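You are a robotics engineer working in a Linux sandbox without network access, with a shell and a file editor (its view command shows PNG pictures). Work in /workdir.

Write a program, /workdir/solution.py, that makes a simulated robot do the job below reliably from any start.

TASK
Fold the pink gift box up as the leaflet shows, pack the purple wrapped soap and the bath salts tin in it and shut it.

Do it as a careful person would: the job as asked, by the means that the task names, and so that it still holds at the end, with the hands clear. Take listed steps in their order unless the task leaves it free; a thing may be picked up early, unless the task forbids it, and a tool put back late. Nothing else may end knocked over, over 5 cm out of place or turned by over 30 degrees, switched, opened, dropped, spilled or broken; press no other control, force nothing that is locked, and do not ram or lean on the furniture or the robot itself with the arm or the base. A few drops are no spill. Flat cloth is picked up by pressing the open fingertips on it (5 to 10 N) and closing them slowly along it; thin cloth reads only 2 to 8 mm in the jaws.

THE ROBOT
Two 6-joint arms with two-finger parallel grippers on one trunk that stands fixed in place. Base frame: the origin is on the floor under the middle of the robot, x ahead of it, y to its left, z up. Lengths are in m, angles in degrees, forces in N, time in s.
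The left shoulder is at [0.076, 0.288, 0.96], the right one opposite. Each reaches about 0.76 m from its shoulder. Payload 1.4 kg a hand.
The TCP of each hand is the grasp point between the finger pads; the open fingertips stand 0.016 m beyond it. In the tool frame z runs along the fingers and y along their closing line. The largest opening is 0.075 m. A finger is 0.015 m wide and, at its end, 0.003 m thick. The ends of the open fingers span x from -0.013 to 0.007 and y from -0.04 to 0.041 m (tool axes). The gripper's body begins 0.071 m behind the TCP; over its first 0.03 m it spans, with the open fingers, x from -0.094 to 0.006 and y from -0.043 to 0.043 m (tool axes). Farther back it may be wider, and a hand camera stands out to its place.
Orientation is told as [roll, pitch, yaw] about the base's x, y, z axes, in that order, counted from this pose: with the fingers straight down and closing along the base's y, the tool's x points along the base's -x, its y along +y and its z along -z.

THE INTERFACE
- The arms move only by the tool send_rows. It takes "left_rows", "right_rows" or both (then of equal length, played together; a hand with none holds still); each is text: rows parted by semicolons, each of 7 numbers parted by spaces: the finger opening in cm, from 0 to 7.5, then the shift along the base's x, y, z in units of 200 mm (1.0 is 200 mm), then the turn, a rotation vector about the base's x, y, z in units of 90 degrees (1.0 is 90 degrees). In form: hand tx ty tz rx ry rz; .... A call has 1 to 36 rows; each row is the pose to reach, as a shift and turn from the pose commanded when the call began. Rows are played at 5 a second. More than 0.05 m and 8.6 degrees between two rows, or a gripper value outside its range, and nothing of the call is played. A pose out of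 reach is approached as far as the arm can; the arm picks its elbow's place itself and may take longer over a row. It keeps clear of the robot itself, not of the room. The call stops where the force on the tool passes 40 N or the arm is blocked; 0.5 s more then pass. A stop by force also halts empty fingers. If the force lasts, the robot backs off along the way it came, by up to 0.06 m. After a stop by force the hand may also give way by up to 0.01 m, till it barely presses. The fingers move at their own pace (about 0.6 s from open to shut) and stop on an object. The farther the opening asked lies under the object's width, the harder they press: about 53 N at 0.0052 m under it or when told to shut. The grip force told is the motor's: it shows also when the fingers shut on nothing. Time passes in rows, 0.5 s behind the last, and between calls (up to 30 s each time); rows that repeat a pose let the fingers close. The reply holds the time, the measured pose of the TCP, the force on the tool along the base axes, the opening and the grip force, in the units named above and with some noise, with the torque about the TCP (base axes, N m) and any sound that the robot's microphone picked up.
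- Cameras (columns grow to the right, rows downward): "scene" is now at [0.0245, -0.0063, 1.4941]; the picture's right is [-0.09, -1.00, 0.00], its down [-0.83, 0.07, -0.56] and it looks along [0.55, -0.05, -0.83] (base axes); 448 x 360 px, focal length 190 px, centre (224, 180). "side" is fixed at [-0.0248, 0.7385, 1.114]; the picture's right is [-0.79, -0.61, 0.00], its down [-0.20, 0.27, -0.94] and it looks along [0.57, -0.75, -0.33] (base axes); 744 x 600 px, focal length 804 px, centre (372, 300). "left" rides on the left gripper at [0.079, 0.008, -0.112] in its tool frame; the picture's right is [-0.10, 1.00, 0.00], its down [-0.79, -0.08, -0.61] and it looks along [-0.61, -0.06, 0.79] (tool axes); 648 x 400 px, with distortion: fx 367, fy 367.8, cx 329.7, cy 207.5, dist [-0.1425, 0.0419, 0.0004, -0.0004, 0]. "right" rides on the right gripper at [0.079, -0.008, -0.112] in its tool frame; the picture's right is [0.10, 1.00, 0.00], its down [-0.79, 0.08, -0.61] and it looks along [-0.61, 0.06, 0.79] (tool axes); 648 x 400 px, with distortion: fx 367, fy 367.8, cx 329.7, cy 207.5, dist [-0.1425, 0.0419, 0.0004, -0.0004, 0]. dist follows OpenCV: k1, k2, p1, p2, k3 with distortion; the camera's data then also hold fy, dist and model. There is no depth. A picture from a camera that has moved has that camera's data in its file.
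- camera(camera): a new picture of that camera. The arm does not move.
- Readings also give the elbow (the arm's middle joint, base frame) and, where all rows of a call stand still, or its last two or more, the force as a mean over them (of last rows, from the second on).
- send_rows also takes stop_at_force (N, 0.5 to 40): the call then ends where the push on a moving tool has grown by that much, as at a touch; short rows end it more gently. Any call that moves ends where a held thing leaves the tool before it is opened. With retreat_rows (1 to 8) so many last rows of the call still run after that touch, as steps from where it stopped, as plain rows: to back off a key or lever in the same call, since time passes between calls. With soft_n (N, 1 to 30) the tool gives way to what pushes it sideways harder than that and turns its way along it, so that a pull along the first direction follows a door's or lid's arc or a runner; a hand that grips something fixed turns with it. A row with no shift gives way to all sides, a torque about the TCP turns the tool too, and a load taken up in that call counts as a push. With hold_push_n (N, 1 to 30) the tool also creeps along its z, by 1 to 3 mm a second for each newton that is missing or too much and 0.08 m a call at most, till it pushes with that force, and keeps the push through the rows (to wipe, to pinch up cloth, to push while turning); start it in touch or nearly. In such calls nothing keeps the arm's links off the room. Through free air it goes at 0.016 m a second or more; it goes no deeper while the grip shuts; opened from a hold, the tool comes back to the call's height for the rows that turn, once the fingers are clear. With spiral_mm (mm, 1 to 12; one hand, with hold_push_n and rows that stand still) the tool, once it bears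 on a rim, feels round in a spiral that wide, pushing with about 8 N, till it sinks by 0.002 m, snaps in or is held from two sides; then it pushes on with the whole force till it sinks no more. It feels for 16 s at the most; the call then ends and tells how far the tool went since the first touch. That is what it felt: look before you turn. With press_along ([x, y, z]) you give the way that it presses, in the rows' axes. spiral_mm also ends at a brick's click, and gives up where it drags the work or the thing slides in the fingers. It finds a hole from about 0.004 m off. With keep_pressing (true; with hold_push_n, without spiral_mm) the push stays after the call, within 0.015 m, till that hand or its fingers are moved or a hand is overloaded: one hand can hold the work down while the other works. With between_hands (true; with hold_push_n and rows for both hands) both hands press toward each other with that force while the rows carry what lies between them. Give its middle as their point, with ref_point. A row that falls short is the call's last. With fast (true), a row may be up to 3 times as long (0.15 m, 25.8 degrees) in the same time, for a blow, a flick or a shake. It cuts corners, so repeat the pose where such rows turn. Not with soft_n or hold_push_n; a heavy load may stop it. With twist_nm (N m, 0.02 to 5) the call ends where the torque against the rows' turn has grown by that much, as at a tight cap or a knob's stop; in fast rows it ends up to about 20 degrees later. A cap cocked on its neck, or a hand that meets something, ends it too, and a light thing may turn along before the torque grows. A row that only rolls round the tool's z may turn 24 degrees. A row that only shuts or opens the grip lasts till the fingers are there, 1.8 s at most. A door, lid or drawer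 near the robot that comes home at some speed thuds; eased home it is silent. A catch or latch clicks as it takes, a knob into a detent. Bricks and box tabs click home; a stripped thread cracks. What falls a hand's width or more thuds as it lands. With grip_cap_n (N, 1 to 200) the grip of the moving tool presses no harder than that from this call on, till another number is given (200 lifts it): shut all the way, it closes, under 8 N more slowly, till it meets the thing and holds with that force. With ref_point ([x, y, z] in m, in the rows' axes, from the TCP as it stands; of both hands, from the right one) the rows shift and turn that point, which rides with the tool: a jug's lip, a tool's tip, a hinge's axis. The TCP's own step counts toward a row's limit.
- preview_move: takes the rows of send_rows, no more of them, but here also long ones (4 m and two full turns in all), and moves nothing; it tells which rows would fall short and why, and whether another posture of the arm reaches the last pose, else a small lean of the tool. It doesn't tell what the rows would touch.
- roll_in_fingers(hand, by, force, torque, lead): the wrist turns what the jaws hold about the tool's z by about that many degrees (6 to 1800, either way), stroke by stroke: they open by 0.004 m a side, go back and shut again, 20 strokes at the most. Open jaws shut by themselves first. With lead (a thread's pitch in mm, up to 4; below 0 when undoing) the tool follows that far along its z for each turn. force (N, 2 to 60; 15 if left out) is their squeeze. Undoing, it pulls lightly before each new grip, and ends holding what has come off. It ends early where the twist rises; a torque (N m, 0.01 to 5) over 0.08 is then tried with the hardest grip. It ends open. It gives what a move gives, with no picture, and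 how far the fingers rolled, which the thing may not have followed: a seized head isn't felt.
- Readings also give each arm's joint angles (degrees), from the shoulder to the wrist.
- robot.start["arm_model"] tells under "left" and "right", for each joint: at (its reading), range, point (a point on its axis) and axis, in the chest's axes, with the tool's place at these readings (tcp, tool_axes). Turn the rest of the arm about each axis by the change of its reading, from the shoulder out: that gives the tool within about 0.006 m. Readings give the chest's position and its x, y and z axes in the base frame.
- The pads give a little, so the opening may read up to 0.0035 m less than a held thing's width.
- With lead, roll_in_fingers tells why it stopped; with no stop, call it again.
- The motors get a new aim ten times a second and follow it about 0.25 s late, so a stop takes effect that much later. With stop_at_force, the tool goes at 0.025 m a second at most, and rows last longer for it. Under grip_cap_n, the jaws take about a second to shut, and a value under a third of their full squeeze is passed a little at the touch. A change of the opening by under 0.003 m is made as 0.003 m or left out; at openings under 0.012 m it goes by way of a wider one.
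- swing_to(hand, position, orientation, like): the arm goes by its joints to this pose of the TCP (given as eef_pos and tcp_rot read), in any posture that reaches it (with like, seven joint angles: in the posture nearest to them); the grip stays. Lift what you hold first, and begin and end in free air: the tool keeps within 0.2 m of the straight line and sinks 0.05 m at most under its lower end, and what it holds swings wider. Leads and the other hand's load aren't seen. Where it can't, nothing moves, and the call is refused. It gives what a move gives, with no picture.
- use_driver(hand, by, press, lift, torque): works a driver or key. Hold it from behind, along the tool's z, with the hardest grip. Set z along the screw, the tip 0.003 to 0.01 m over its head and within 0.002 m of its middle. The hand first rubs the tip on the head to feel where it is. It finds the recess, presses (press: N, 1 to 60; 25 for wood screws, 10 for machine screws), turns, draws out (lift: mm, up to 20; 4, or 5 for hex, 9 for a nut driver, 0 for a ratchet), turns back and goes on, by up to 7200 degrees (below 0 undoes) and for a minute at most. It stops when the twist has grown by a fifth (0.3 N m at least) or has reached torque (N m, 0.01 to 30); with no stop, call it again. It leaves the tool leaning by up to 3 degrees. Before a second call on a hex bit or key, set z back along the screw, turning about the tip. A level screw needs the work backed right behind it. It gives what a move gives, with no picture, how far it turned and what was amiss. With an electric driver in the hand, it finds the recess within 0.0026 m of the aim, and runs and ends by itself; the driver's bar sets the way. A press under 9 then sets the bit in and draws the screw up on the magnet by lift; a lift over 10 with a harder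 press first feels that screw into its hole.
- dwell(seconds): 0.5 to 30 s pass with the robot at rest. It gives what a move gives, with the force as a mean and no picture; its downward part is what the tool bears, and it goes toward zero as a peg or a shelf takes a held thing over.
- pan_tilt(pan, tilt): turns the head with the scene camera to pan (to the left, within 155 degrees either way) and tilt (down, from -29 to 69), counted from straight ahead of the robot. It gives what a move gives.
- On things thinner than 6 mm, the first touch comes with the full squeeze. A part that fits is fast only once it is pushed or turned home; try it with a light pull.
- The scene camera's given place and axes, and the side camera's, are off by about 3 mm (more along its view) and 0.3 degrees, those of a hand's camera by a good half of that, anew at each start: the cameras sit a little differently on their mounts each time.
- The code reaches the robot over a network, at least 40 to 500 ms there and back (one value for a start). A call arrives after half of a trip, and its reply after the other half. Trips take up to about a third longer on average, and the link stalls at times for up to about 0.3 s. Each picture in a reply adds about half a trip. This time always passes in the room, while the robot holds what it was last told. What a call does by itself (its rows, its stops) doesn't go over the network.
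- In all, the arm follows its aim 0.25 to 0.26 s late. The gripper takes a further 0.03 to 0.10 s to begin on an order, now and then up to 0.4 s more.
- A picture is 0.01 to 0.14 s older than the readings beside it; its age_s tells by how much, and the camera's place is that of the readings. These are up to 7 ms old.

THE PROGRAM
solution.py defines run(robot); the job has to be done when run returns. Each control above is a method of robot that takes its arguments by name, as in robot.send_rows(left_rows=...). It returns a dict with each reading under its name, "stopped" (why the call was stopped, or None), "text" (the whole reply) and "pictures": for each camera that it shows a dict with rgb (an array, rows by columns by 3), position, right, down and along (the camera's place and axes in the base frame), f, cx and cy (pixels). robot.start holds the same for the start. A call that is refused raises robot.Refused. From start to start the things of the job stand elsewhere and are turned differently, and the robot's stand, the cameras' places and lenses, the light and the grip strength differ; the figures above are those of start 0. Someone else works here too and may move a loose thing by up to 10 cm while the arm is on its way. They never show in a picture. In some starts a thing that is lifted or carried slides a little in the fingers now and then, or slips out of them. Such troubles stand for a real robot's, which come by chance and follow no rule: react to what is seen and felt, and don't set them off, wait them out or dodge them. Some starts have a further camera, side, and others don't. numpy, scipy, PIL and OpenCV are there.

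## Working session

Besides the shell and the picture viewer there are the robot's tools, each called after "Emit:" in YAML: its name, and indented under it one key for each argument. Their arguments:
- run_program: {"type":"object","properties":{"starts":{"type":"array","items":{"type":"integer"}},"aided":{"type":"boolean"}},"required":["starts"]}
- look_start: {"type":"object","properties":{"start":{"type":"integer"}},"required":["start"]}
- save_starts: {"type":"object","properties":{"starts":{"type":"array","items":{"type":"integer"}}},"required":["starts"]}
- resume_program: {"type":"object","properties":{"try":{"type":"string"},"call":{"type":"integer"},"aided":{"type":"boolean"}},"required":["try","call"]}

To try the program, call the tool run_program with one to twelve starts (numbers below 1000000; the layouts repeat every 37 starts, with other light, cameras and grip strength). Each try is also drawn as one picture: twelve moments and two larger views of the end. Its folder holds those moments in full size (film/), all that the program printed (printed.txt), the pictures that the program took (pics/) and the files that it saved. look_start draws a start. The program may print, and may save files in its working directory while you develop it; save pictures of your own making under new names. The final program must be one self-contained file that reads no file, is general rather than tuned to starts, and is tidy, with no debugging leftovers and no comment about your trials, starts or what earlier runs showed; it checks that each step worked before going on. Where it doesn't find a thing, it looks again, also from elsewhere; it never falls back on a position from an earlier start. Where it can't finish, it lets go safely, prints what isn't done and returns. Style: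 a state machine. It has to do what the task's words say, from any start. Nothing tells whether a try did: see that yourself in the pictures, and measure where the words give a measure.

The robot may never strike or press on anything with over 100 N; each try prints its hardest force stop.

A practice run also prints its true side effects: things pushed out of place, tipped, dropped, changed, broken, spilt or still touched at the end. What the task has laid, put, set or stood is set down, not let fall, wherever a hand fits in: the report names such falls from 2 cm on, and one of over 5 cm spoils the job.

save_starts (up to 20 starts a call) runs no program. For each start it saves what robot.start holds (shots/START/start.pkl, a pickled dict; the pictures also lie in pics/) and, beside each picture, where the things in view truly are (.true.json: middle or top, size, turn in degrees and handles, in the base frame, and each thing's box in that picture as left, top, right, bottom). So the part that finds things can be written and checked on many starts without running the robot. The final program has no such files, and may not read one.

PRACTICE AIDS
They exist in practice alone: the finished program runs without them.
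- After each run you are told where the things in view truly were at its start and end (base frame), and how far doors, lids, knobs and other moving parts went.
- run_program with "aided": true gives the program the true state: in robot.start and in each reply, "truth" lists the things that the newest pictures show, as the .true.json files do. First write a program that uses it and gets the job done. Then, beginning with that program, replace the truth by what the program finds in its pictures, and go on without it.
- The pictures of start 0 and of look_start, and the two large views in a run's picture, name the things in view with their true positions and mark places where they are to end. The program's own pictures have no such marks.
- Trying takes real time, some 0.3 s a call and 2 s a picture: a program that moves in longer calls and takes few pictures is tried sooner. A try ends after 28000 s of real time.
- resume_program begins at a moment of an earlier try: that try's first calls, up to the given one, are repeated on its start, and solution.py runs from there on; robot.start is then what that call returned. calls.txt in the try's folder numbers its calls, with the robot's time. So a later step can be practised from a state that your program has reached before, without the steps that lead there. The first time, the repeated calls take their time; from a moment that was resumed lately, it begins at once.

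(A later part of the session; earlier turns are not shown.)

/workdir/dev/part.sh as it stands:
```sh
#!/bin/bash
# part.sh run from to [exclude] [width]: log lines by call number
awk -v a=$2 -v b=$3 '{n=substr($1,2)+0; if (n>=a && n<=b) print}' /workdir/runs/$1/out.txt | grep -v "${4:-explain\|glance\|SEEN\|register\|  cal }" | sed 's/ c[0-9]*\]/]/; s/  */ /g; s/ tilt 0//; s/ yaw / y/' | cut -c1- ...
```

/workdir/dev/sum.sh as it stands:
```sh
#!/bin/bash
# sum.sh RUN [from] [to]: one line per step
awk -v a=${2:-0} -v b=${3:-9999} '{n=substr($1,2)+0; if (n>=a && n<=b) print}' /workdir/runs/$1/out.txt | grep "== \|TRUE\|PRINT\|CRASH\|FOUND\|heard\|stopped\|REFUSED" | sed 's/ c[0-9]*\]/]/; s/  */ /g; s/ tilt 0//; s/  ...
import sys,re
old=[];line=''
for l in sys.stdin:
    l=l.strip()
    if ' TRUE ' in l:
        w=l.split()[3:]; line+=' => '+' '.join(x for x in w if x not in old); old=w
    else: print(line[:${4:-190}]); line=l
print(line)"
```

```bash
cd /workdir; dev/sum.sh 096_start15 230 9999 200; echo; dev/sum.sh 096_start26 300 9999 200
```

```text
 => 388,150,722 y-44.0 rs=75 rbe=87 ls=76 lfe=63 lbe=88
[237 t813]  right front ear right f1 t85 y=3 c0.03 | left left side f-1 t-0 y=-20 c0.01 => 392,149,722 y-43.0 rs=77 rfe=63 ls=75
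[255 t874] == CARRY for roll the front wall in left left side f-1 t-0 y=-0 c0 -> 407,113,721 y-13.9 rs => 412,111,722 y-13.0 ls=76
[266 t919]  roll the front wall in right f1 t0 y=0 c0.03 | left left side f1 t-40 y=-20 c0.27
[286 t972] stopped: stopped in row 4 (right hand): the held thing left the tool; the commanded pose is now the
[289 t977] ['heard: click, click'] => 417,115,722 y-12.0 fw=90 wt=83 iw=96 rs=89 rfe=90 ls=90 lfe=90
[305 t1023]  click the front wall home left f1 t0 y=0 c0.03 => 418,125,722 y-13.0
[323 t1083] == CARRY for back wall up left right side f-1 t0 y=0 c0 -> 414,87,721 y17.1 fw=9 => 422,120,722 y-12.0
[338 t1136] == CARRY for back wall up left right side f-1 t0 y=0 c0 -> 401,84,721 y17.6 fw=9 => 397,119,722 y-17.0
[348 t1170] == CARRY for back wall up left right side f-1 t0 y=0 c0 -> 395,80,721 y13.3 fw=9 => 408,113,722 y-13.0
[358 t1205] == CARRY for back wall up left right side f-1 t0 y=0 c0 -> 406,75,721 y16.5 fw=9 => 417,110,722 y-12.0
[368 t1245] == CARRY for back wall up left right side f-1 t0 y=0 c0 -> 414,74,721 y17.8 fw=9 => 426,114,722 y-9.0
[378 t1283] == CARRY for back wall up left right side f-1 t0 y=0 c0 -> 407,75,721 y22.0 fw=9 => 401,119,722 y-13.0
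[391 t1329] PRINT Setback: no way to back wall up => 
[393 t1342] PRINT Setback: no way to back wall up => 
[394 t1342] PRINT Setback: no way to back wall up => 
[395 t1342] PRINT Setback: no way to back wall up => 
[396 t1342] == give_up
[396 t1342] PRINT Not done: back wall up and all that follows.

 => 418,244,722 y20.0 fw=90 wt=73 iw=106 rs=88 rfe=90 rbe=87 ls=88 lfe=90 lbe=88
[309 t926]  click the front wall home left f1 t0 y=0 c0.03 => 457,227,722 wt=79 iw=100 rs=89 ls=89
[352 t1033]  click the front wall home left f1 t0 y=0 c0.04
[364 t1058] ['heard: click, click'] => 482,206,722 wt=84 iw=95
[394 t1116] == CARRY for back wall up left left side f1 t-0 y=-0 c0 -> 461,166,721 y35.0 fw= => 
[404 t1148] == CARRY for back wall up left left side f1 t-0 y=-0 c0 -> 461,169,721 y35.2 fw= => 484,210,722 y21.0
[414 t1178] == CARRY for back wall up left left side f1 t-0 y=-0 c0 -> 484,170,721 y36.2 fw= => 488,216,722 y22.0
[424 t1208] == CARRY for back wall up left left side f1 t-0 y=-0 c0 -> 470,175,721 y37.2 fw= => 493,219,722 y23.0
[434 t1236] == CARRY for back wall up left left side f1 t-0 y=-0 c0 -> 489,150,721 y38.8 fw= => 
[448 t1281] == CARRY for back wall up left left side f1 t-0 y=-0 c0 -> 472,180,721 y38.3 fw= => 498,223,722 y25.0
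[460 t1318] PRINT Setback: no way to back wall up => 
[461 t1318] PRINT Setback: no way to back wall up => 
[462 t1318] PRINT Setback: no way to back wall up => 
[463 t1318] PRINT Setback: no way to back wall up => 
[464 t1318] == give_up
[464 t1318] PRINT Not done: back wall up and all that follows.
```

```bash
cd /workdir; dev/part.sh 096_start15 286 348 "register\|  cal " 210
```

```text
[286 t972] stopped: stopped in row 4 (right hand): the held thing left the tool; the commanded pose is now the
[287 t973] do:832 r miss -2,5,5 w18 F 2,2,-2 412,115,722 wt=79 iw=100 rs=89
[288 t974] tuck:728 r miss -1,2,3 w18 F 2,3,-1 412,115,721 wt=80 iw=99
[289 t977] ['heard: click, click']
[289 t977] tuck:729 r miss -1,2,2 w8 F 0,1,0 412,115,722 wt=81
[290 t979] tuck:732 r miss -1,3,6 w8 p 0,0,-20 F -4,-2,16 
[291 t981] tuck:734 r miss -1,3,6 w9 p 0,0,-20 F -3,0,15 
[292 t983] tuck:734 r miss -1,3,6 w9 p 0,0,-20 F -2,-2,15 
[293 t984] tuck:734 r miss -2,4,22 w10 p 0,0,-20 F 0,1,10 412,115,721 wt=83 iw=98
[294 t987] tuck:735 r miss -1,-1,-1 w9 F -2,-2,2 
[295 t988] let_:495 r miss 0,2,-1 w30 F 0,0,3 iw=96
[296 t990] let_:496 r miss 0,3,2 w30 F 1,1,-2 412,115,722
[297 t993] let_:495 l miss -8,11,-11 w22 F -1,0,-1 413,114,722
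[298 t994] let_:496 l miss -14,13,-18 w22 F -3,-1,-1 417,115,722
[300 t1001] explain 1 n 97/103 share 0.94 score 5218 missed [] | 412,117,722 y-12.8 fw=91 wt=77 iw=103 rs=89 rfe=88 rbe=87 ls=88 lfe=88 lbe=88
[303 t1014] explain 2 n 210/226 share 0.93 score 7245 missed [] | 414,117,721 y-12.6 fw=89 wt=85 iw=104 rs=88 rfe=90 rbe=87 ls=92 lfe=88 lbe=88
[305 t1023] explain 3 n 331/360 share 0.92 score 10207 missed [] | 413,118,721 y-12.5 fw=89 wt=87 iw=103 rs=89 rfe=91 rbe=88 ls=92 lfe=88 lbe=88
[305 t1023] SEEN 413,118,721 y-12.5 fw=89 wt=87 iw=103 rs=89 rfe=91 rbe=88 ls=92 lfe=88 lbe=88
[305 t1023] TRUE 417,115,722 y-12.0 fw=90 wt=83 iw=96 rs=89 rfe=90 rbe=87 ls=90 lfe=90 lbe=88
[305 t1023] == WORK click the front wall home left flip=1 tilt=0 y=0 cost=0.03
[308 t1046] glance n 47/48 share 0.98 score 2851 missed [] view [-1.1 0.2 0.5 0.2 0.1 0.1] box 1,0
[309 t1049] do:867 l miss -15,13,-18 w36 F 0,-1,2 
[310 t1051] do:868 l miss -14,12,-15 w0 F -1,0,1 
[311 t1052] do:869 l miss -15,13,-18 w0 F 0,0,2 
[312 t1054] sett:806 l miss -13,12,-12 w0 F 0,0,1 
[313 t1055] sett:806 l miss -14,14,-13 w0 F 0,0,0 
[314 t1056] do:871 l miss -14,14,-17 w0 F 1,0,2 
[315 t1059] do:873 l miss -10,9,6 w0 p 0,0,-10 F 0,-1,2 417,116,722
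[316 t1061] do:873 l miss -3,2,31 w0 p 0,0,-20 F 0,0,2 418,125,722 y=-13.0
[317 t1063] do:874 l miss -13,12,-17 w0 F -1,1,-1 
[319 t1069] explain 1 n 122/135 share 0.90 score 4655 missed [] | 416,127,722 y-12.6 fw=91 wt=74 iw=82 rs=88 rfe=91 rbe=88 ls=90 lfe=88 lbe=88
[321 t1074] explain 2 n 215/231 share 0.93 score 9592 missed [] | 416,128,722 y-12.8 fw=91 wt=71 iw=83 rs=88 rfe=91 rbe=87 ls=90 lfe=88 lbe=88
[323 t1083] explain 3 n 335/369 share 0.91 score 11311 missed [] | 414,127,722 y-12.9 fw=91 wt=70 iw=80 rs=89 rfe=91 rbe=87 ls=89 lfe=88 lbe=88
[323 t1083] SEEN 414,127,721 y-12.9 fw=91 wt=70 iw=80 rs=89 rfe=91 rbe=87 ls=89 lfe=88 lbe=88
[323 t1083] TRUE 418,125,722 y-13.0 fw=90 wt=83 iw=96 rs=89 rfe=90 rbe=87 ls=90 lfe=90 lbe=88
[323 t1083] == CARRY for fold the back wall up left side=right side flip=-1 tilt=0.00 y=0.00 cost=0.00 -> 414,87,721 y17.1 fw=9
[326 t1107] glance n 59/62 share 0.95 score 3313 missed [] view [-1.4 0.3 0.2 0.1 0.1 -0.2] box 1,0
[327 t1109] take:489 l miss -15,14,-21 w28 F -2,1,3 418,125,721
[328 t1111] sett:806 l miss -14,14,-21 w28 F -2,1,4 
[329 t1113] take:491 l miss -11,12,-20 w0 F 0,0,4 425,122,728 y=-11.0 t=4
[330 t1116] do:533 l miss -13,15,-21 w0 F 1,0,2 425,121,722 t=0
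[331 t1118] let_:495 l miss -18,15,-22 w22 F 2,0,3 422,120,721 y=-12.0
[332 t1119] let_:496 l miss -14,14,-16 w22 F -4,2,-1 422,120,722
[334 t1126] explain 1 n 12/126 share 0.10 score 2400 missed ['rs', 'rw', 'ls'] | 441,126,722 y-2.1 fw=90 wt=86 iw=93 rs=89 rfe=90 rbe=87 ls=89 lfe=90 lbe=87
[336 t1131] explain 2 n 193/217 share 0.89 score 7074 missed ['bw'] | 420,123,722 y-12.4 fw=89 wt=86 iw=93 rs=89 rfe=90 rbe=89 ls=89 lfe=90 lbe=87
[338 t1136] explain 3 n 288/318 share 0.91 score 10591 missed [] | 421,124,722 y-12.4 fw=89 wt=86 iw=93 rs=89 rfe=90 rbe=89 ls=89 lfe=90 lbe=87
[338 t1136] SEEN 421,124,721 y-12.4 fw=90 wt=86 iw=93 rs=89 rfe=90 rbe=89 ls=89 lfe=90 lbe=87
[338 t1136] TRUE 422,120,722 y-12.0 fw=90 wt=83 iw=96 rs=89 rfe=90 rbe=87 ls=90 lfe=90 lbe=88
[338 t1136] == CARRY for fold the back wall up left side=right side flip=-1 tilt=0.00 y=0.00 cost=0.00 -> 401,84,721 y17.6 fw=9
[340 t1153] glance n 61/63 share 0.97 score 3266 missed [] view [-0.6 0.6 0.4 0.1 -0. -0.2] box 0,0
[341 t1155] take:489 l miss -13,18,-21 w28 F -1,1,2 
[342 t1157] sett:806 l miss -12,18,-21 w28 F 3,-3,6 422,120,721
[343 t1158] take:491 l miss -10,16,-20 w0 F 0,0,5 426,119,737 t=11 bw=3
[344 t1162] do:533 l miss -15,17,-16 w0 F 3,-2,0 411,118,722 y=-15.0 t=0 bw=0
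[345 t1164] let_:495 l miss -14,17,-16 w22 F 1,0,0 400,118,722 y=-17.0
[346 t1165] let_:496 l miss -14,15,-17 w22 F 1,0,-1 397,119,722
[348 t1170] explain 1 n 94/102 share 0.92 score 3207 missed [] | 395,120,722 y-16.7 fw=89 wt=86 iw=93 rs=89 rfe=90 rbe=87 ls=89 lfe=90 lbe=86
[348 t1170] SEEN 395,120,721 y-16.7 fw=90 wt=86 iw=93 rs=89 rfe=90 rbe=87 ls=89 lfe=90 lbe=86
[348 t1170] TRUE 397,119,722 y-17.0 fw=90 wt=83 iw=96 rs=89 rfe=90 rbe=87 ls=90 lfe=90 lbe=88
[348 t1170] == CARRY for fold the back wall up left side=right side flip=-1 tilt=0.00 y=0.00 cost=0.00 -> 395,80,721 y13.3 fw=9
```

```bash
cd /workdir; ls runs/096_start15 | grep -v "^my_\|^v_\|^state_"; grep -n "^ *28[5-7]\b" runs/096_start15/calls.txt | cut -c1-700; dev/part.sh 096_start15 266 287 "explain\|register" 160; grep -h "stopped:" runs/096_*/out.txt | cut -c1-120
```

```text
calls.txt
film
film.png
out.txt
pics
printed.txt
solution.py
285:285 969.5 s send_rows
286:286 971.7 s send_rows
287:287 972.8 s send_rows
[266 t919] SEEN 408,114,721 y-13.3 rs=77 rfe=63 rbe=87 ls=76 lfe=64 lbe=87
[266 t919] TRUE 412,111,722 y-13.0 rs=77 rfe=63 rbe=87 ls=76 lfe=63 lbe=88
[266 t919] == WORK roll the front wall in right flip=1 tilt=0 y=0 cost=0.03 | left side=left side flip=1 tilt=-40.00 y=-20.00 cost=0.27
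[269 t932] glance n 85/91 share 0.93 score 2582 missed [] view [-0.1 1. 0.2 0.1 0.1 0.2] box 0,-1
[270 t934] take:489 l miss 2,0,1 w28 F 1,1,1 
[271 t936] sett:806 l miss 2,-1,1 w28 F 0,0,0 
[272 t938] take:491 l miss 0,0,0 w2 F -1,0,0 411,111,722 ls=77
[273 t939] do:809 l miss 0,-1,0 w2 p 0,0,-2 F 2,2,0 ls=73
[275 t946] glance n 81/90 share 0.90 score 2408 missed [] view [ 2.2 -0.6 1.2 0.3 -0.4 -0.6] box -1,0
[276 t949] do:818 l miss 1,-2,1 w2 p 0,0,-2 F -3,-1,5 410,113,733 t=10 bw=10 ls=74
[277 t952] do:819 r miss 1,5,3 w0 F -2,-3,2 411,113,733
[278 t954] do:820 l miss 2,-4,2 w2 p 0,0,-10 F 2,2,8 412,115,725 t=2 fw=9 wt=4 iw=4 ls=76 bw=0
[279 t958] do:821 r miss -1,-5,0 w0 p 0,2,1 F -4,-5,0 412,115,724 y=-12.0 fw=72 wt=9 iw=8 rs=69 rfe=82 ls=75 lfe=84
[280 t960] do:822 l miss 1,-4,2 w2 p 0,0,-10 F -2,4,11 wt=8 iw=7 ls=91 lfe=89
[281 t963] do:823 r miss -2,0,-2 w54 p 0,0,-5 F -3,-4,4 412,115,721 t=0 fw=90 wt=67 iw=14 rs=83 rfe=109 ls=90 lfe=90
[282 t965] do:828 r miss -2,1,7 w54 p 0,0,-5 F -3,-3,5 wt=96 iw=12 rs=90 rfe=92
[283 t966] do:828 r miss -1,0,1 w52 p 0,0,-5 F 1,0,6 wt=98 iw=18 rfe=90
[284 t968] do:828 r miss -2,-2,6 w45 p 0,0,-5 F -2,-2,4 iw=37
[285 t970] do:828 r miss -4,-3,5 w37 p 0,0,-5 F 0,1,4 iw=48
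[286 t972] stopped: stopped in row 4 (right hand): the held thing left the tool; the commanded pose is now the
[287 t973] do:832 r miss -2,5,5 w18 F 2,2,-2 412,115,722 wt=79 iw=100 rs=89
[56 t158 c18]   stopped: stopped in row 12 (left hand): the held thing left the tool; the commanded pose is now the
[113 t337 c27]   stopped: stopped in row 5 (left hand): the force on the tool passed its limit at 40 N (the readings
[276 t830 c56]   stopped: stopped in row 4 (right hand): the held thing left the tool; the commanded pose is now the
[286 t972 c73]   stopped: stopped in row 4 (right hand): the held thing left the tool; the commanded pose is now the
[550 t1762 c254]   stopped: stopped in row 3 (right hand): the force on the tool changed by as much as was asked; the 
[452 t1610 c205]   stopped: stopped in row 23 (left hand): the held thing left the tool; the commanded pose is now the
[539 t1885 c217]   stopped: stopped in row 3 (left hand): the arm was blocked; the commanded pose is now the measured 
[599 t2069 c239]   stopped: stopped in row 4 (right hand): the held thing left the tool; the commanded pose is now the
[49 t147 c15]   stopped: stopped in row 7 (left hand): the force on the tool passed its limit at 40 N (the readings
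[116 t358 c30]   stopped: stopped in row 13 (left hand): the held thing left the tool; the commanded pose is now the
[117 t359 c30]   stopped: stopped in row 1 (left hand): the held thing left the tool; the commanded pose is now the 
[289 t881 c69]   stopped: stopped in row 4 (right hand): the held thing left the tool; the commanded pose is now the
[289 t874 c71]   stopped: stopped in row 4 (left hand): the held thing left the tool; the commanded pose is now the 
[336 t1014 c106]   stopped: stopped in row 4 (right hand): the force on the tool passed its limit at 40 N (the reading
[255 t864 c51]   stopped: stopped in row 4 (right hand): the held thing left the tool; the commanded pose is now the
[722 t2418 c360]   stopped: stopped in row 18 (left hand): the held thing left the tool; the commanded pose is now the
[114 t366 c36]   stopped: stopped in row 8 (left hand): the force on the tool passed its limit at 40 N (the readings
[124 t392 c37]   stopped: stopped in row 12 (left hand): the held thing left the tool; the commanded pose is now the
[306 t932 c74]   stopped: stopped in row 4 (right hand): the held thing left the tool; the commanded pose is now the
[521 t1538 c278]   stopped: stopped in row 24 (right hand): the held thing left the tool; the commanded pose is now th
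[570 t1894 c560]   stopped: stopped in row 24 (right hand): the arm was blocked; the commanded pose is now the measure
```

```bash
cd /workdir; dev/part.sh 096_start13 104 122 "explain\|register" 190; echo; dev/part.sh 096_start26 40 56 "explain\|register\|  cal" 190; echo; dev/part.sh 096_start8 106 126 "explain\|register\|  cal" 190
```

```text
[104 t314] sque:659 l miss -3,-3,3 w43 p 4,1,-23 F -5,0,18 366,336,721 ls=96
[104 t314] top 87 a= 96.1 lean 42.9 w 42.8 g 0.1 pin -21,10,1 out 10,10,31 card 2,-1,0 F 4,-1,18 cmd 75
[106 t322] do:683 l miss 0,0,0 w74 F 0,0,-2 366,336,722 ls=51
[108 t327] SEEN 371,334,721 y16.6 rs=80 ls=50
[108 t327] TRUE 366,336,722 y17.0 rs=80 ls=51
[108 t327] == WORK fold the left side left flip=-1 tilt=0 y=12 dip=0 most=28 behind=30.25 cost=0.09
[110 t333] glance n 48/61 share 0.79 score 4723 missed [] view [ 0.5 0.1 0.5 0.1 -0.2 -0.1] box 0,0
[111 t335] pin_:642 l miss 2,0,1 w75 F -1,0,2 
[112 t336] sett:806 l miss 2,0,0 w75 F 0,1,-1 
[113 t337] stopped: stopped in row 5 (left hand): the force on the tool passed its limit at 40 N (the readings
[113 t337] pin_:645 l miss 0,0,0 w75 F -1,0,1 366,336,721
[113 t337] PRINT Setback: stopped in row 5 (left hand): the force on the tool passed its limit at 40 N (the readings are from after the stop)
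[117 t348] SEEN 369,334,721 y16.7 rs=80 ls=52
[117 t348] TRUE 366,336,722 y17.0 rs=80 ls=51
[117 t348] == WORK fold the left side left flip=-1 tilt=0 y=12 dip=0 most=28 behind=31.42 cost=0.11
[119 t356] glance n 51/63 share 0.81 score 4693 missed [] view [-0. -0.1 0.6 0.1 -0. 0. ] box 0,0
[120 t358] pin_:642 l miss 3,0,2 w74 F 0,0,1 366,336,722
[121 t359] sett:806 l miss 1,0,0 w74 F 1,0,-2 
[122 t362] pin_:645 l miss 1,-2,2 w74 p 4,1,-23 F -4,0,25 366,336,721
[122 t362] down a= 51.3 lean 0.0 w 73.7 g 0.1 pin -34,9,0 out 40,10,0 card 2,-3,0 F 4,-1,25 cmd 35

[41 t129] do:683 l miss 0,0,0 w74 F 0,1,-3 417,195,722 rs=23
[43 t134] SEEN 414,195,721 y151.5 rs=24
[43 t134] TRUE 417,195,722 y152.0 rs=23
[43 t134] == WORK fold the right side left flip=1 tilt=0 y=-12 dip=0 most=36 behind=16.75 cost=0.29
[45 t140] glance n 64/78 share 0.82 score 4389 missed [] view [-0.1 -0. 0.6 -0.1 0. 0.1] box 0,0
[46 t142] pin_:642 l miss 3,-2,1 w75 F 0,0,1 
[47 t142] sett:806 l miss 5,-1,2 w75 F -1,1,0 
[48 t145] pin_:645 l miss 2,2,3 w74 p 4,-2,-23 F -5,1,25 417,195,721
[48 t145] down a= 23.3 lean 0.0 w 74.5 g 0.0 pin -19,-9,-1 out 55,-9,-1 card -2,-1,0 F 5,1,25 cmd 43
[49 t147] stopped: stopped in row 7 (left hand): the force on the tool passed its limit at 40 N (the readings
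[49 t147] sque:659 l miss 0,0,0 w62 F 0,0,1 418,194,722 y=151.0 rs=24
[49 t147] PRINT Setback: stopped in row 7 (left hand): the force on the tool passed its limit at 40 N (the readings are from after the stop)
[54 t159] SEEN 418,192,721 y151.1 rs=25
[54 t159] TRUE 421,192,722 y151.0 rs=24
[54 t159] == WORK fold the right side left flip=1 tilt=0 y=-12 dip=0 most=36 behind=16.82 cost=0.30
[56 t165] glance n 56/78 share 0.72 score 4432 missed [] view [-0.3 -0.8 0.3 -0.2 0.1 -0. ] box 0,0

[106 t343] do:683 l miss 1,-2,-1 w74 F 0,-2,-3 346,347,722 ls=17
[108 t350] SEEN 345,348,721 y84.4 rs=76 ls=20
[108 t350] TRUE 346,347,722 y84.0 rs=77 ls=17
[108 t350] == WORK fold the left side left flip=1 tilt=0 y=12 dip=2.80 most=36 behind=15.26 cost=0.06
[110 t358] glance n 65/77 share 0.84 score 4640 missed [] view [-0.8 -0. -0.2 0.1 0.2 -0.1] box 0,0
[111 t360] pin_:642 l miss 1,-1,1 w74 F 0,-1,2 
[112 t363] pin_:645 l miss 2,-1,6 w74 p 0,4,-23 F 0,-1,22 346,347,721
[112 t363] down a= 16.6 lean -2.0 w 74.0 g 0.1 pin -19,10,-4 out 55,10,-7 card 1,1,0 F 1,0,21 cmd 30
[113 t364] sque:659 l miss 2,0,5 w64 p 0,4,-23 F 0,-4,20 346,345,721 ls=16
[113 t364] seize a= 16.5 lean -2.3 w 64.4 g 7.7 pin -17,10,-4 out 48,10,-7 card 3,1,0 F 4,0,20 cmd 29
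[114 t366] stopped: stopped in row 8 (left hand): the force on the tool passed its limit at 40 N (the readings
[114 t366] sque:659 l miss 0,0,0 w50 F 1,0,0 347,354,722 y=85.0 ls=18
[114 t366] PRINT Setback: stopped in row 8 (left hand): the force on the tool passed its limit at 40 N (the readings are from after the stop)
[118 t375] SEEN 347,353,721 y85.3 rs=79 ls=21
[118 t375] TRUE 347,355,722 y85.0 rs=77 ls=18
[118 t375] == WORK fold the left side left flip=1 tilt=0 y=12 dip=0 most=44 behind=15.72 cost=0.12
[120 t382] glance n 70/77 share 0.91 score 4571 missed [] view [-1.1 -1. 0.4 -0.3 0.2 -0. ] box 1,1
[121 t383] pin_:642 l miss 1,1,1 w75 F 1,-1,2 347,355,722
[122 t386] pin_:645 l miss 2,-1,5 w74 p 0,4,-23 F 0,-5,23 347,355,721
[122 t386] down a= 17.9 lean 0.0 w 74.5 g 0.0 pin -20,10,-4 out 55,10,-4 card -2,-1,0 F 5,1,23 cmd 31
[123 t388] sque:659 l miss 2,5,5 w62 p 0,4,-23 F 0,-7,23 347,356,721 ls=19
[123 t388] seize a= 19.3 lean 0.7 w 62.4 g 12.1 pin -20,10,-3 out 43,10,-3 card -3,-1,0 F 7,0,23 cmd 33
[124 t392] stopped: stopped in row 12 (left hand): the held thing left the tool; the commanded pose is now the
[125 t393] sque:659 l miss -1,-4,7 w44 p 0,4,-23 F -1,-5,24 347,363,722 ls=28
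[125 t393] top 77 a= 28.1 lean 42.3 w 44.3 g 0.1 pin -16,12,-3 out 17,11,27 card -10,-2,1 F 5,0,24 cmd 71
```

```bash
cd /workdir; dev/sum.sh 096_start13 255 9999 200 | head -20; dev/part.sh 096_start13 335 385 "register\|  cal" 200
```

```text
 => 364,258,722 y31.0 rs=79 rfe=62 rbe=87 ls=78 lfe=63 lbe=88
[257 t786]  roll the front wall in right f1 t-30 y=-15 c0.64 | left right side f1 t0 y=20 c0.10
[276 t830] stopped: stopped in row 4 (right hand): the held thing left the tool; the commanded pose is now the => 366,263,722 fw=90 wt=72 iw=107 rs=88 rfe=90 ls=88 lfe=90
[294 t892]  click the front wall home left f1 t0 y=0 c0.03
[307 t927] ['heard: click, click'] => 427,282,722 y30.0 wt=77 iw=102 rs=89 ls=89
[352 t1014] == CARRY for back wall up left left side f1 t-0 y=-0 c0 -> 453,122,721 y30.4 fw= => 444,146,722 y36.0
[362 t1057]  back wall up right c0.33 | left c0.04 => 432,162,771 tilt 44 bw=44 rbe=90 lbe=90
[380 t1126] == CARRY for left wing left right side f-1 t-2.30 y=0 c0.01 -> 420,163,772 y21.2 bas => 419,157,768 y34.0 41 bw=41
[391 t1160] == CARRY for left wing left right side f-1 t-0.81 y=0 c0 -> 406,155,769 y19.0 bas
[411 t1212] PRINT Setback: the box is lost
[414 t1220] PRINT Setback: the table, the leaflet or the box is not to be seen
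[416 t1223] PRINT Setback: the table, the leaflet or the box is not to be seen
[418 t1226] PRINT Setback: the table, the leaflet or the box is not to be seen
[420 t1228] PRINT Setback: the table, the leaflet or the box is not to be seen
[422 t1231] PRINT Setback: the table, the leaflet or the box is not to be seen
[424 t1234] PRINT Setback: the table, the leaflet or the box is not to be seen
[426 t1236] PRINT Setback: the table, the leaflet or the box is not to be seen
[426 t1236] PRINT Not done: left wing, fold the right wing and all that follows.
[335 t978] tuck:734 l miss -15,-3,-7 w10 p 0,0,-20 F 1,0,9 412,283,721
[336 t980] tuck:735 l miss -14,0,-11 w9 F -1,0,0 427,282,730 y=30.0 t=3
[337 t981] do:866 l miss -14,-1,-11 w24 F -2,0,-1 427,282,722 t=0 iw=104
[338 t983] do:867 l miss -16,0,-12 w24 F 0,0,-1 
[339 t984] do:868 l miss -16,0,-13 w0 F 0,1,-1 
[340 t986] do:869 l miss -17,0,-14 w0 F 0,0,2 
[341 t987] sett:806 l miss -18,0,-14 w0 F 3,0,-1 
[342 t987] sett:806 l miss -18,0,-14 w0 F 3,0,0 
[343 t988] do:871 l miss -19,0,-16 w0 F 4,0,-1 
[344 t990] do:873 l miss -13,-7,0 w0 p 0,0,-10 F 2,0,3 427,282,721
[345 t992] do:873 l miss -13,-7,1 w0 p 0,0,-20 F 2,0,14 wt=77 iw=102
[346 t994] do:874 l miss -17,-2,-13 w0 F 3,-1,-2 427,282,722
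[348 t998] explain 1 n 96/100 share 0.96 score 2551 missed [] | 434,281,722 y30.3 fw=91 wt=59 iw=68 rs=90 rfe=85 rbe=87 ls=86 lfe=91 lbe=86
[350 t1008] explain 2 n 203/218 share 0.93 score 5979 missed [] | 433,283,721 y30.5 fw=89 wt=84 iw=104 rs=89 rfe=86 rbe=87 ls=87 lfe=92 lbe=87
[352 t1014] explain 3 n 311/334 share 0.93 score 9760 missed [] | 433,282,721 y30.4 fw=89 wt=83 iw=105 rs=89 rfe=86 rbe=87 ls=88 lfe=92 lbe=87
[352 t1014] SEEN 433,282,721 y30.4 fw=89 wt=83 iw=105 rs=89 rfe=86 rbe=87 ls=88 lfe=92 lbe=87
[352 t1014] TRUE 427,282,722 y30.0 fw=90 wt=77 iw=102 rs=89 rfe=90 rbe=87 ls=89 lfe=90 lbe=88
[352 t1014] == CARRY for fold the back wall up left side=left side flip=1 tilt=-0.00 y=-0.00 cost=0.00 -> 453,122,721 y30.4 fw=
[354 t1042] glance n 59/60 share 0.98 score 3615 missed [] view [ 1.7 1.1 0. 0.1 -0.2 0.2] box -1,-1
[355 t1044] take:489 l miss -17,1,-19 w28 F 0,0,5 
[356 t1045] sett:806 l miss -17,1,-19 w28 F 4,0,2 427,282,721
[357 t1046] take:491 l miss -18,2,-20 w0 F 1,0,1 435,288,721 y=31.0
[358 t1050] do:533 l miss -12,-8,-21 w0 F -2,3,4 444,146,722 y=36.0
[359 t1051] let_:495 l miss -17,-2,-13 w22 F -1,2,1 
[360 t1052] let_:496 l miss -17,-1,-12 w22 F 0,0,-1 
[362 t1057] explain 1 n 96/107 share 0.90 score 4473 missed [] | 451,145,721 y36.6 fw=89 wt=86 iw=93 rs=89 rfe=90 rbe=86 ls=89 lfe=90 lbe=88
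[362 t1057] SEEN 451,145,721 y36.6 fw=90 wt=86 iw=93 rs=89 rfe=90 rbe=86 ls=89 lfe=90 lbe=88
[362 t1057] TRUE 444,146,722 y36.0 fw=90 wt=77 iw=102 rs=89 rfe=90 rbe=87 ls=89 lfe=90 lbe=88
[362 t1057] == WORK fold the back wall up right cost=0.33 | left cost=0.04
[364 t1065] glance n 71/71 share 1.00 score 5433 missed [] view [ 1.5 -0.8 -0.3 -0.1 -0.1 0.1] box -1,0
[365 t1067] do:912 l miss -16,0,-13 w0 F -2,-1,2 
[366 t1070] do:913 l miss -9,-4,1 w0 p 0,0,-15 F 1,0,4 
[369 t1080] glance n 71/76 share 0.93 score 1758 missed [] view [ 1.2 -1.8 -0.9 -0.4 -0.1 -0.3] box -1,1
[370 t1086] do:923 r miss -4,-1,6 w0 p 0,0,-6 F -2,-5,3 403,202,793 t=88 bw=88 rbe=90
[371 t1087] serv:502 r miss -4,-1,6 w0 p 0,0,-6 F 2,2,5 402,203,793 t=89 bw=89
[372 t1088] serv:502 r miss -3,-1,6 w0 p 0,0,-4 F -1,-3,2 t=90 bw=90
[373 t1089] serv:502 r miss -2,-1,5 w0 p -1,0,-2 F 1,0,2 
[374 t1090] serv:502 r miss 0,-1,6 w0 p -1,0,-2 F 1,1,2 401,204,793
[375 t1091] serv:502 r miss 0,-1,5 w0 p -1,-1,-2 F 3,4,3 
[377 t1120] do:926 r miss 1,1,6 w0 F -1,0,-2 432,162,771 t=44 bw=44 lbe=90
[378 t1123] do:927 l miss -17,-3,-14 w0 F 0,0,-1 
[380 t1126] explain 1 n 67/74 share 0.91 score 5858 missed [] | 435,160,772 y36.2 base=45 fw=90 wt=86 iw=93 rs=89 rfe=90 rbe=87 ls=89 lfe=90 lbe=87
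[380 t1126] SEEN 435,160,772 y36.2 base=45 fw=90 wt=86 iw=93 rs=89 rfe=90 rbe=87 ls=89 lfe=90 lbe=87
[380 t1126] TRUE 432,162,771 y36.0 tilt 44 fw=90 wt=77 iw=102 bw=44 rs=89 rfe=90 rbe=90 ls=89 lfe=90 lbe=90
[380 t1126] == CARRY for fold the left wing left side=right side flip=-1 tilt=-2.30 y=0.00 cost=0.01 -> 420,163,772 y21.2 bas
[383 t1144] glance n 64/68 share 0.94 score 3023 missed [] view [-1.1 0.4 -0. 0. 0.2 -0.2] box 1,0
[384 t1146] take:489 l miss -17,2,-13 w28 F -2,0,1 438,154,758 t=31 bw=41
[385 t1146] sett:806 l miss -17,0,-14 w28 F 4,1,0 438,154,759 t=32 bw=40
```

```bash
cd /workdir; dev/sum.sh 096_start8 255 9999 230 | head -40; dev/part.sh 096_start8 284 345 "register\|  cal\|explain" 200
```

```text
 => 308,128,722 y-33.0 rs=76 rbe=88 ls=75 lfe=64 lbe=89
[256 t785]  right front ear right f1 t85 y=3 c0.02 | left left side f-1 t-20 y=-20 c0.22 => 310,128,722 rs=78 rfe=63 ls=76
[275 t842] == CARRY for roll the front wall in left right side f-1 t0 y=0 c0 -> 389,245,721 y12.4 rs= => 386,247,722 y11.0
[286 t889]  roll the front wall in right f1 t-30 y=-15 c0.64 | left right side f1 t0 y=20 c0.01
[306 t932] stopped: stopped in row 4 (right hand): the held thing left the tool; the commanded pose is now the => 390,253,722 y12.0 fw=90 wt=78 iw=101 rs=89 rfe=90 ls=89 lfe=90
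[352 t1021]  click the front wall home left f1 t0 y=0 c0.03 => 423,230,722 fw=43 wt=44 iw=64 rs=78 rfe=75 ls=78 lfe=75
[397 t1122]  roll the front wall in right f1 t-30 y=-15 c0.64 | left right side f1 t0 y=20 c0.04 => 433,250,722 y10.0 fw=12 wt=39 iw=60 rs=79 rfe=66 ls=68 lfe=51
[464 t1264] == CARRY for roll the front wall in left right side f1 t0 y=0 c0 -> 412,209,721 y10.0 fw= => 426,212,722 y9.0 fw=13
[474 t1313]  roll the front wall in right f1 t-30 y=-15 c0.62 | left right side f1 t20 y=10 c0.64
[519 t1500] PRINT Setback: the box is lost
[521 t1538] stopped: stopped in row 24 (right hand): the held thing left the tool; the commanded pose is now th
[525 t1543] PRINT Setback: the table, the leaflet or the box is not to be seen
[527 t1557] PRINT Setback: the table, the leaflet or the box is not to be seen
[541 t1683] PRINT Setback: the box is lost
[544 t1702] PRINT Setback: the table, the leaflet or the box is not to be seen
[546 t1710] PRINT Setback: the table, the leaflet or the box is not to be seen
[560 t1811] PRINT Setback: the box is lost
[570 t1894] stopped: stopped in row 24 (right hand): the arm was blocked; the commanded pose is now the measure
[570 t1894] PRINT Setback: stopped in row 24 (right hand): the arm was blocked
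[570 t1894] PRINT Not done: roll the front wall in and all that follows.
[284 t883] let_:496 l miss 1,-1,2 w22 F -1,-1,-2 
[286 t889] SEEN 389,247,721 y12.0 rs=79 rfe=63 rbe=87 ls=76 lfe=65 lbe=89
[286 t889] TRUE 386,247,722 y11.0 rs=78 rfe=63 rbe=88 ls=76 lfe=64 lbe=89
[286 t889] == WORK roll the front wall in right flip=1 tilt=-30 y=-15 cost=0.64 | left side=right side flip=1 tilt=0.00 y=20.00 cost=0.01
[289 t898] glance n 70/83 share 0.84 score 3655 missed [] view [ 0.4 -1.4 -1.5 -0.2 -0.3 -0. ] box 0,1
[290 t900] take:489 l miss 1,1,1 w28 F -1,0,1 
[291 t901] sett:806 l miss 2,-1,0 w28 F -2,-1,0 
[292 t902] take:491 l miss 1,-1,0 w2 F -1,0,0 385,247,722
[293 t903] do:809 l miss 1,0,0 w2 p 0,0,-2 F -5,0,2 rs=73
[295 t911] glance n 54/61 share 0.89 score 1460 missed [] view [ 1.9 -0.8 1.3 0.3 -0.5 -0.7] box -1,0
[296 t913] do:818 l miss 0,-1,0 w2 p 0,0,-2 F 4,0,2 385,248,733 t=9 bw=9
[297 t915] do:819 r miss -1,10,3 w0 F -3,-5,5 385,249,733
[298 t917] do:820 l miss 0,-4,3 w2 p 0,0,-10 F -3,2,9 385,252,725 t=2 fw=7 wt=3 iw=3 rs=75 bw=0
[299 t921] do:821 r miss 0,-7,-5 w0 p 0,2,1 F -4,-7,0 385,252,722 t=0 fw=73 wt=9 iw=8 rs=73 rfe=84 ls=66 lfe=82
[300 t923] do:822 l miss 0,-4,2 w2 p 0,0,-10 F 3,1,8 385,252,721 rs=88 rfe=88
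[301 t926] do:823 r miss -3,2,-8 w55 p 0,0,-5 F 1,-1,7 fw=91 wt=67 iw=14 rfe=90 ls=81 lfe=116
[302 t927] do:828 r miss -3,2,-2 w55 p 0,0,-5 F 2,1,6 fw=90 wt=88 iw=18 rs=89 ls=89 lfe=93
[303 t928] do:828 r miss 0,-3,4 w52 p 0,0,-5 F 0,0,4 385,252,722 wt=92 iw=33 ls=90 lfe=92
[304 t929] do:828 r miss 2,-4,8 w45 p 0,0,-5 F 1,1,2 iw=43
[305 t931] do:828 r miss 2,0,7 w38 p 0,0,-5 F 2,5,4 385,252,721 fw=89 wt=91 iw=58 ls=89 lfe=90
[306 t932] stopped: stopped in row 4 (right hand): the held thing left the tool; the commanded pose is now the
[307 t933] do:832 r miss -1,4,11 w17 F 2,4,-2 386,252,722 wt=74 iw=97 ls=88
[308 t934] tuck:728 r miss 2,2,9 w17 F 2,5,-2 386,251,724 t=1 rs=90
[309 t936] tuck:729 r miss 1,4,10 w8 F 1,0,0 386,252,724 y=12.0 t=2 fw=90 wt=72 iw=108
[310 t938] tuck:732 r miss 4,6,14 w8 p 0,0,-20 F -2,-4,7 386,252,723 t=1 rs=89
[311 t940] tuck:734 r miss 4,6,16 w9 p 0,0,-20 F 1,3,7 386,252,722 t=0 rs=88
[312 t941] tuck:734 r miss 4,5,16 w9 p 0,0,-20 F 2,4,8 
[313 t942] tuck:734 r miss 4,6,16 w9 p 0,0,-20 F 1,1,5 wt=73 iw=107
[314 t944] tuck:735 r miss -2,-1,-1 w9 F -3,-4,4 
[315 t946] tuck:728 r miss -1,-1,-1 w18 F -2,-3,0 iw=106
[316 t948] tuck:729 r miss -1,1,-1 w8 F 0,-3,1 386,253,722 wt=74
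[317 t950] tuck:732 r miss 1,2,2 w8 p 0,0,-20 F 0,-1,12 
[318 t951] tuck:734 r miss 1,2,2 w9 p 0,0,-20 F -1,-2,12 
[319 t953] tuck:734 r miss 1,2,2 w9 p 0,0,-20 F 0,-2,10 wt=75 iw=105 ls=89
[320 t954] tuck:734 r miss 1,2,4 w9 p 0,0,-20 F 1,0,10 
[321 t956] tuck:735 r miss -2,-1,-2 w9 F -1,-3,2 386,253,721 wt=76 rs=89
[322 t958] tuck:728 r miss 0,3,5 w18 F 1,0,-1 386,253,722 wt=75 iw=104 rs=88 ls=88
[323 t960] tuck:729 r miss 0,2,4 w8 F -1,0,0 386,252,722 wt=76 iw=105 rs=89 ls=89
[324 t962] tuck:732 r miss 3,3,7 w8 p 0,0,-20 F 0,-1,8 386,253,722
[325 t963] tuck:734 r miss 3,3,7 w9 p 0,0,-20 F 0,-1,7 
[326 t965] tuck:734 r miss 3,3,7 w9 p 0,0,-20 F 0,-2,6 iw=104
[327 t966] tuck:734 r miss 3,3,7 w9 p 0,0,-20 F 2,3,7 
[328 t968] tuck:735 r miss -2,-1,2 w9 F 4,7,-1 386,252,722 wt=77 iw=103
[329 t970] tuck:728 r miss -1,0,-3 w18 F 0,0,2 386,253,722 iw=102 rs=88
[330 t972] tuck:729 r miss -1,1,-2 w8 F -2,-4,2 iw=103 rs=89
[331 t974] tuck:732 r miss 1,2,0 w8 p 0,0,-20 F 0,-3,14 
[332 t975] tuck:734 r miss 1,2,0 w9 p 0,0,-20 F -2,-4,11 
[333 t976] tuck:734 r miss 1,2,1 w9 p 0,0,-20 F 2,2,13 wt=78
[334 t978] tuck:734 r miss 1,2,1 w9 p 0,0,-20 F -2,-4,13 iw=102
[335 t980] tuck:735 r miss -2,-1,-3 w9 F 2,2,2 386,253,721
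[336 t981] tuck:728 r miss 0,3,4 w18 F 0,-1,-1 386,253,722 iw=101
[337 t983] tuck:729 r miss 0,3,4 w8 F -2,-2,0 386,252,722 iw=102
[338 t986] tuck:732 r miss 3,4,7 w8 p 0,0,-20 F 0,2,7 386,253,722
[339 t987] tuck:734 r miss 3,4,7 w9 p 0,0,-20 F -1,-2,7 
[340 t988] tuck:734 r miss 3,4,7 w9 p 0,0,-20 F -1,0,8 
[341 t990] tuck:734 r miss 3,4,7 w9 p 0,0,-20 F -1,-4,7 
[342 t992] tuck:735 r miss -2,-2,-1 w9 F 1,4,1 wt=79
[343 t993] let_:495 r miss 0,0,0 w30 F -1,-2,0 wt=78 iw=101
[344 t995] let_:496 r miss 1,-1,1 w30 F 2,3,-1 
[345 t997] let_:495 l miss -13,1,-12 w22 F 0,0,-1 387,253,722
```

```bash
cd /workdir; for k in 22 28 3 21 26; do echo "--$k"; dev/sum.sh 096_start$k 200 420 200 | grep -A1 "roll the\|click" | grep -v "CARRY\|^--" | sed 's/stopped: stopped in row 4.*now the//' | head -9; done
```

```text
--22
[293 t1024]  roll the front wall in left f-1 t0 y=0 c0.08 | right left side f1 t-40 y=-20 c0.23
[319 t1095] ['heard: click, click'] => 391,52,722 y160.0 fw=90 wt=80 iw=99 rs=89 rfe=90 ls=89 lfe=90 lbe=92
[332 t1170]  click the front wall home left f-1 t0 y=0 c0.03 => 
[350 t1229]  back wall up left c0.22 | right c0.10 => 385,36,767 tilt 40 bw=40 rbe=90
--28
[269 t828]  roll the front wall in left f-1 t0 y=0 c0 | right right side f-1 t40 y=20 c0.22
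[289 t874] 
[296 t885] ['heard: click, click'] => 468,217,722 y-159.0 fw=90 wt=80 iw=99 rs=90 rfe=90 ls=89 lfe=90
[308 t920]  click the front wall home left f-1 t0 y=0 c0.03 => fw=89 wt=89 iw=90
[326 t976]  back wall up left c0.17 | right c0.13
--3
[235 t810]  roll the front wall in right f1 t-30 y=-30 c0.81 | left right side f-1 t20 y=20 c0.10
[255 t864]  => 378,197,722 y45.0 fw=90 wt=74 iw=104 rs=88 rfe=90 ls=88 lfe=90
[275 t926]  click the front wall home left f1 t0 y=0 c0.03
[280 t954] ['heard: click, click'] => 360,214,722 y47.0 wt=81 iw=98 rs=89 ls=89
--21
[244 t783]  roll the front wall in right f1 t0 y=0 c0.04 | left left side f1 t-40 y=-20 c0.26
[270 t842] ['heard: click, click'] => 376,112,722 y-17.0 fw=90 wt=80 iw=99 rs=89 rfe=90 ls=90 lfe=90
[281 t869]  click the front wall home left f1 t0 y=0 c0.03 => 
--26
[271 t843]  roll the front wall in right f1 t-30 y=-15 c0.63 | left right side f1 t0 y=20 c0.04
[289 t881]  => 418,244,722 fw=90 wt=73 iw=106 rs=88 rfe=90 ls=88 lfe=90
[309 t926]  click the front wall home left f1 t0 y=0 c0.03 => 457,227,722 wt=79 iw=100 rs=89 ls=89
[352 t1033]  click the front wall home left f1 t0 y=0 c0.04
[364 t1058] ['heard: click, click'] => 482,206,722 wt=84 iw=95
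```

```bash
cd /workdir; dev/sum.sh 096_start22 400 9999 200; echo; dev/sum.sh 096_start21 400 9999 200
```

```text
 => 412,234,767 y161.0 tilt 40 fw=90 wt=80 iw=99 bw=40 rs=89 rfe=90 rbe=90 rw=50 ls=89 lfe=90 lbe=92
[402 t1427]  right wing left f-1 t0 y=0 d0 m28 c0.34 => 411,234,767 rw=93
[412 t1472] == CARRY for left wing left left side f1 t0.05 y=-0 c0 -> 460,351,768 y41.4 bas => 463,342,767 y41.0 39
[423 t1519]  left wing left f1 t0 y=-12 d8 m20 c0.12 => 463,341,767 lw=18
[434 t1553]  left wing left f1 t0 y=-12 d8 m28 c0.14 => 463,340,767 lw=46
[446 t1591]  left wing left f-1 t0 y=0 d0 m28 c0.15
[452 t1610] stopped: stopped in row 23 (left hand): the held thing left the tool; the commanded pose is now the => 469,338,767 y34.0 bw=39 lw=75
[458 t1640]  left wing left f-1 t0 y=0 d0 m20 c0.05 => lw=99
[468 t1685] == CARRY for flap left right side f-1 t0.37 y=0 c0 -> 438,343,767 y49.9 bas => 444,333,767 y49.0
[477 t1712]  flap left f-1 t0 y=0 d8 m28 c0.18 => 445,333,767 flap=28
[487 t1738]  flap left f-1 t0 y=0 d0 m28 c0.45 => flap=48
[498 t1766]  flap left f-1 t0 y=-24 d0 m20 c0.47 => flap=62 rw=87
[508 t1808]  stand the box on its base left left side f1 t15 y=-0 c0.08 => 456,322,721
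[520 t1840] FOUND purple wrapped soap 482,-285,743 -71 | true [('495,-287,734', -71.0)]
[539 t1885] stopped: stopped in row 3 (left hand): the arm was blocked; the commanded pose is now the measured
[539 t1885] PRINT Setback: stopped in row 3 (left hand): the arm was blocked => 
[544 t1894] FOUND bath salts tin 398,-306,744 0 | true [('412,-310,734', -75.0)]
[544 t1894] == CARRY for pack the purple wrapped soap left right side f-1 t0 y=0 c0 -> 409,131,721 y34.3 fw= => 414,127,721 y34.0 lw=98
[556 t1930]  pack the purple wrapped soap right roll=0 lean=0 cant=-6 c1.05 hand=right half=-1 end=-90 => bw=40
[576 t1989] FOUND purple wrapped soap 378,113,743 -57 packed | true [('386,113,733', -56.0)]
[576 t1989] == CARRY for pack the bath salts tin left right side f-1 t0 y=0 c0 -> 388,53,721 y19.1 fw=9 => 397,43,721 y19.0 bw=39
[588 t2031]  pack the bath salts tin right roll=340 lean=-12 cant=0 c0.11 hand=right half=1 end=0
[599 t2069] stopped: stopped in row 4 (right hand): the held thing left the tool; the commanded pose is now the
[599 t2069] PRINT Setback: stopped in row 4 (right hand): the held thing left the tool => 
[605 t2085] FOUND bath salts tin 410,-311,744 0 | true [('422,-313,734', -76.0)]
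[605 t2085]  pack the bath salts tin right roll=20 lean=-12 cant=0 c0.11 hand=right half=1 end=0 => 
[629 t2153] FOUND bath salts tin 428,64,744 0 packed | true [('435,59,733', -77.0)]
[629 t2153]  shut the lid right c0.14 | left f-1 t0 y=0 c0.04 => 393,51,721 bw=90 lid=90 flap=90 rbe=93 rw=88 lbe=90
[665 t2264] == finish => 
[671 t2310] PRINT The box is folded, packed and shut.

 => 456,78,768 y57.0 tilt 40 fw=90 wt=80 iw=99 bw=40 rs=89 rfe=90 rbe=90 rw=23 ls=90 lfe=90 lbe=90 lw=93
[402 t1309]  right wing left f-1 t0 y=0 d0 m36 c0.10 => rw=52
[412 t1338]  right wing left f-1 t0 y=0 d0 m28 c0.11 => rw=98
[420 t1373] == CARRY for flap left right side f-1 t0.02 y=0 c0 -> 378,368,767 y42.5 bas => 380,363,768 y42.0 41 bw=41 rs=90
[431 t1416]  flap left f-1 t0 y=0 d8 m28 c0.22 => flap=31
[440 t1442]  flap left f-1 t0 y=0 d0 m20 c0.09 => flap=40
[450 t1466]  flap left f-1 t0 y=0 d0 m20 c0.10 => iw=98 flap=62
[467 t1523]  stand the box on its base left right side f-1 t-15 y=0 c0.08 => 396,347,721 bw=40
[478 t1550] FOUND purple wrapped soap 429,-251,743 -91 | true [('436,-250,734', -92.0)]
[482 t1556] FOUND bath salts tin 349,-239,744 0 | true [('351,-241,734', -96.0)]
[482 t1556] == CARRY for pack the purple wrapped soap left right side f-1 t0 y=0 c0 -> 413,114,721 y27.3 fw= => 414,114,721 y28.0 bw=39
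[493 t1592]  pack the purple wrapped soap right roll=0 lean=0 cant=-6 c1.24 hand=right half=-1 end=-90
[511 t1648] PRINT Setback: the purple wrapped soap does not go in => 395,168,721 y17.0 wt=93 iw=86 bw=40
[522 t1679] FOUND purple wrapped soap 437,-250,743 -88 | true [('434,-254,734', -89.0)]
[522 t1679] == CARRY for pack the purple wrapped soap left right side f-1 t0 y=0 c0 -> 415,132,721 y32.5 fw= => 416,128,721 y33.0
[533 t1708]  pack the purple wrapped soap right roll=0 lean=0 cant=-6 c0.94 hand=right half=-1 end=-90
[549 t1760] PRINT Setback: the purple wrapped soap does not go in
[550 t1762] stopped: stopped in row 3 (right hand): the force on the tool changed by as much as was asked; the
[563 t1798] PRINT Setback: the box is lost => 493,-202,721 y-11.0 bw=27 lid=-3 flap=58 lw=88
[579 t1851] FOUND purple wrapped soap 455,-195,743 83 packed | true [('449,-222,757', -101.0)]
[579 t1851]  back wall up right c0.17 | left c0.14
[587 t1880] PRINT Setback: the box is not as it was
[600 t1917] PRINT Setback: the box is lost
[617 t1972] PRINT Setback: the box is lost
[634 t2027] PRINT Setback: the box is lost
[649 t2079] PRINT Setback: the box is lost
[665 t2130] PRINT Setback: the box is lost
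[680 t2178] PRINT Setback: the box is lost
[696 t2222] PRINT Setback: the box is lost
[696 t2222] PRINT Not done: back wall up and all that follows.
```

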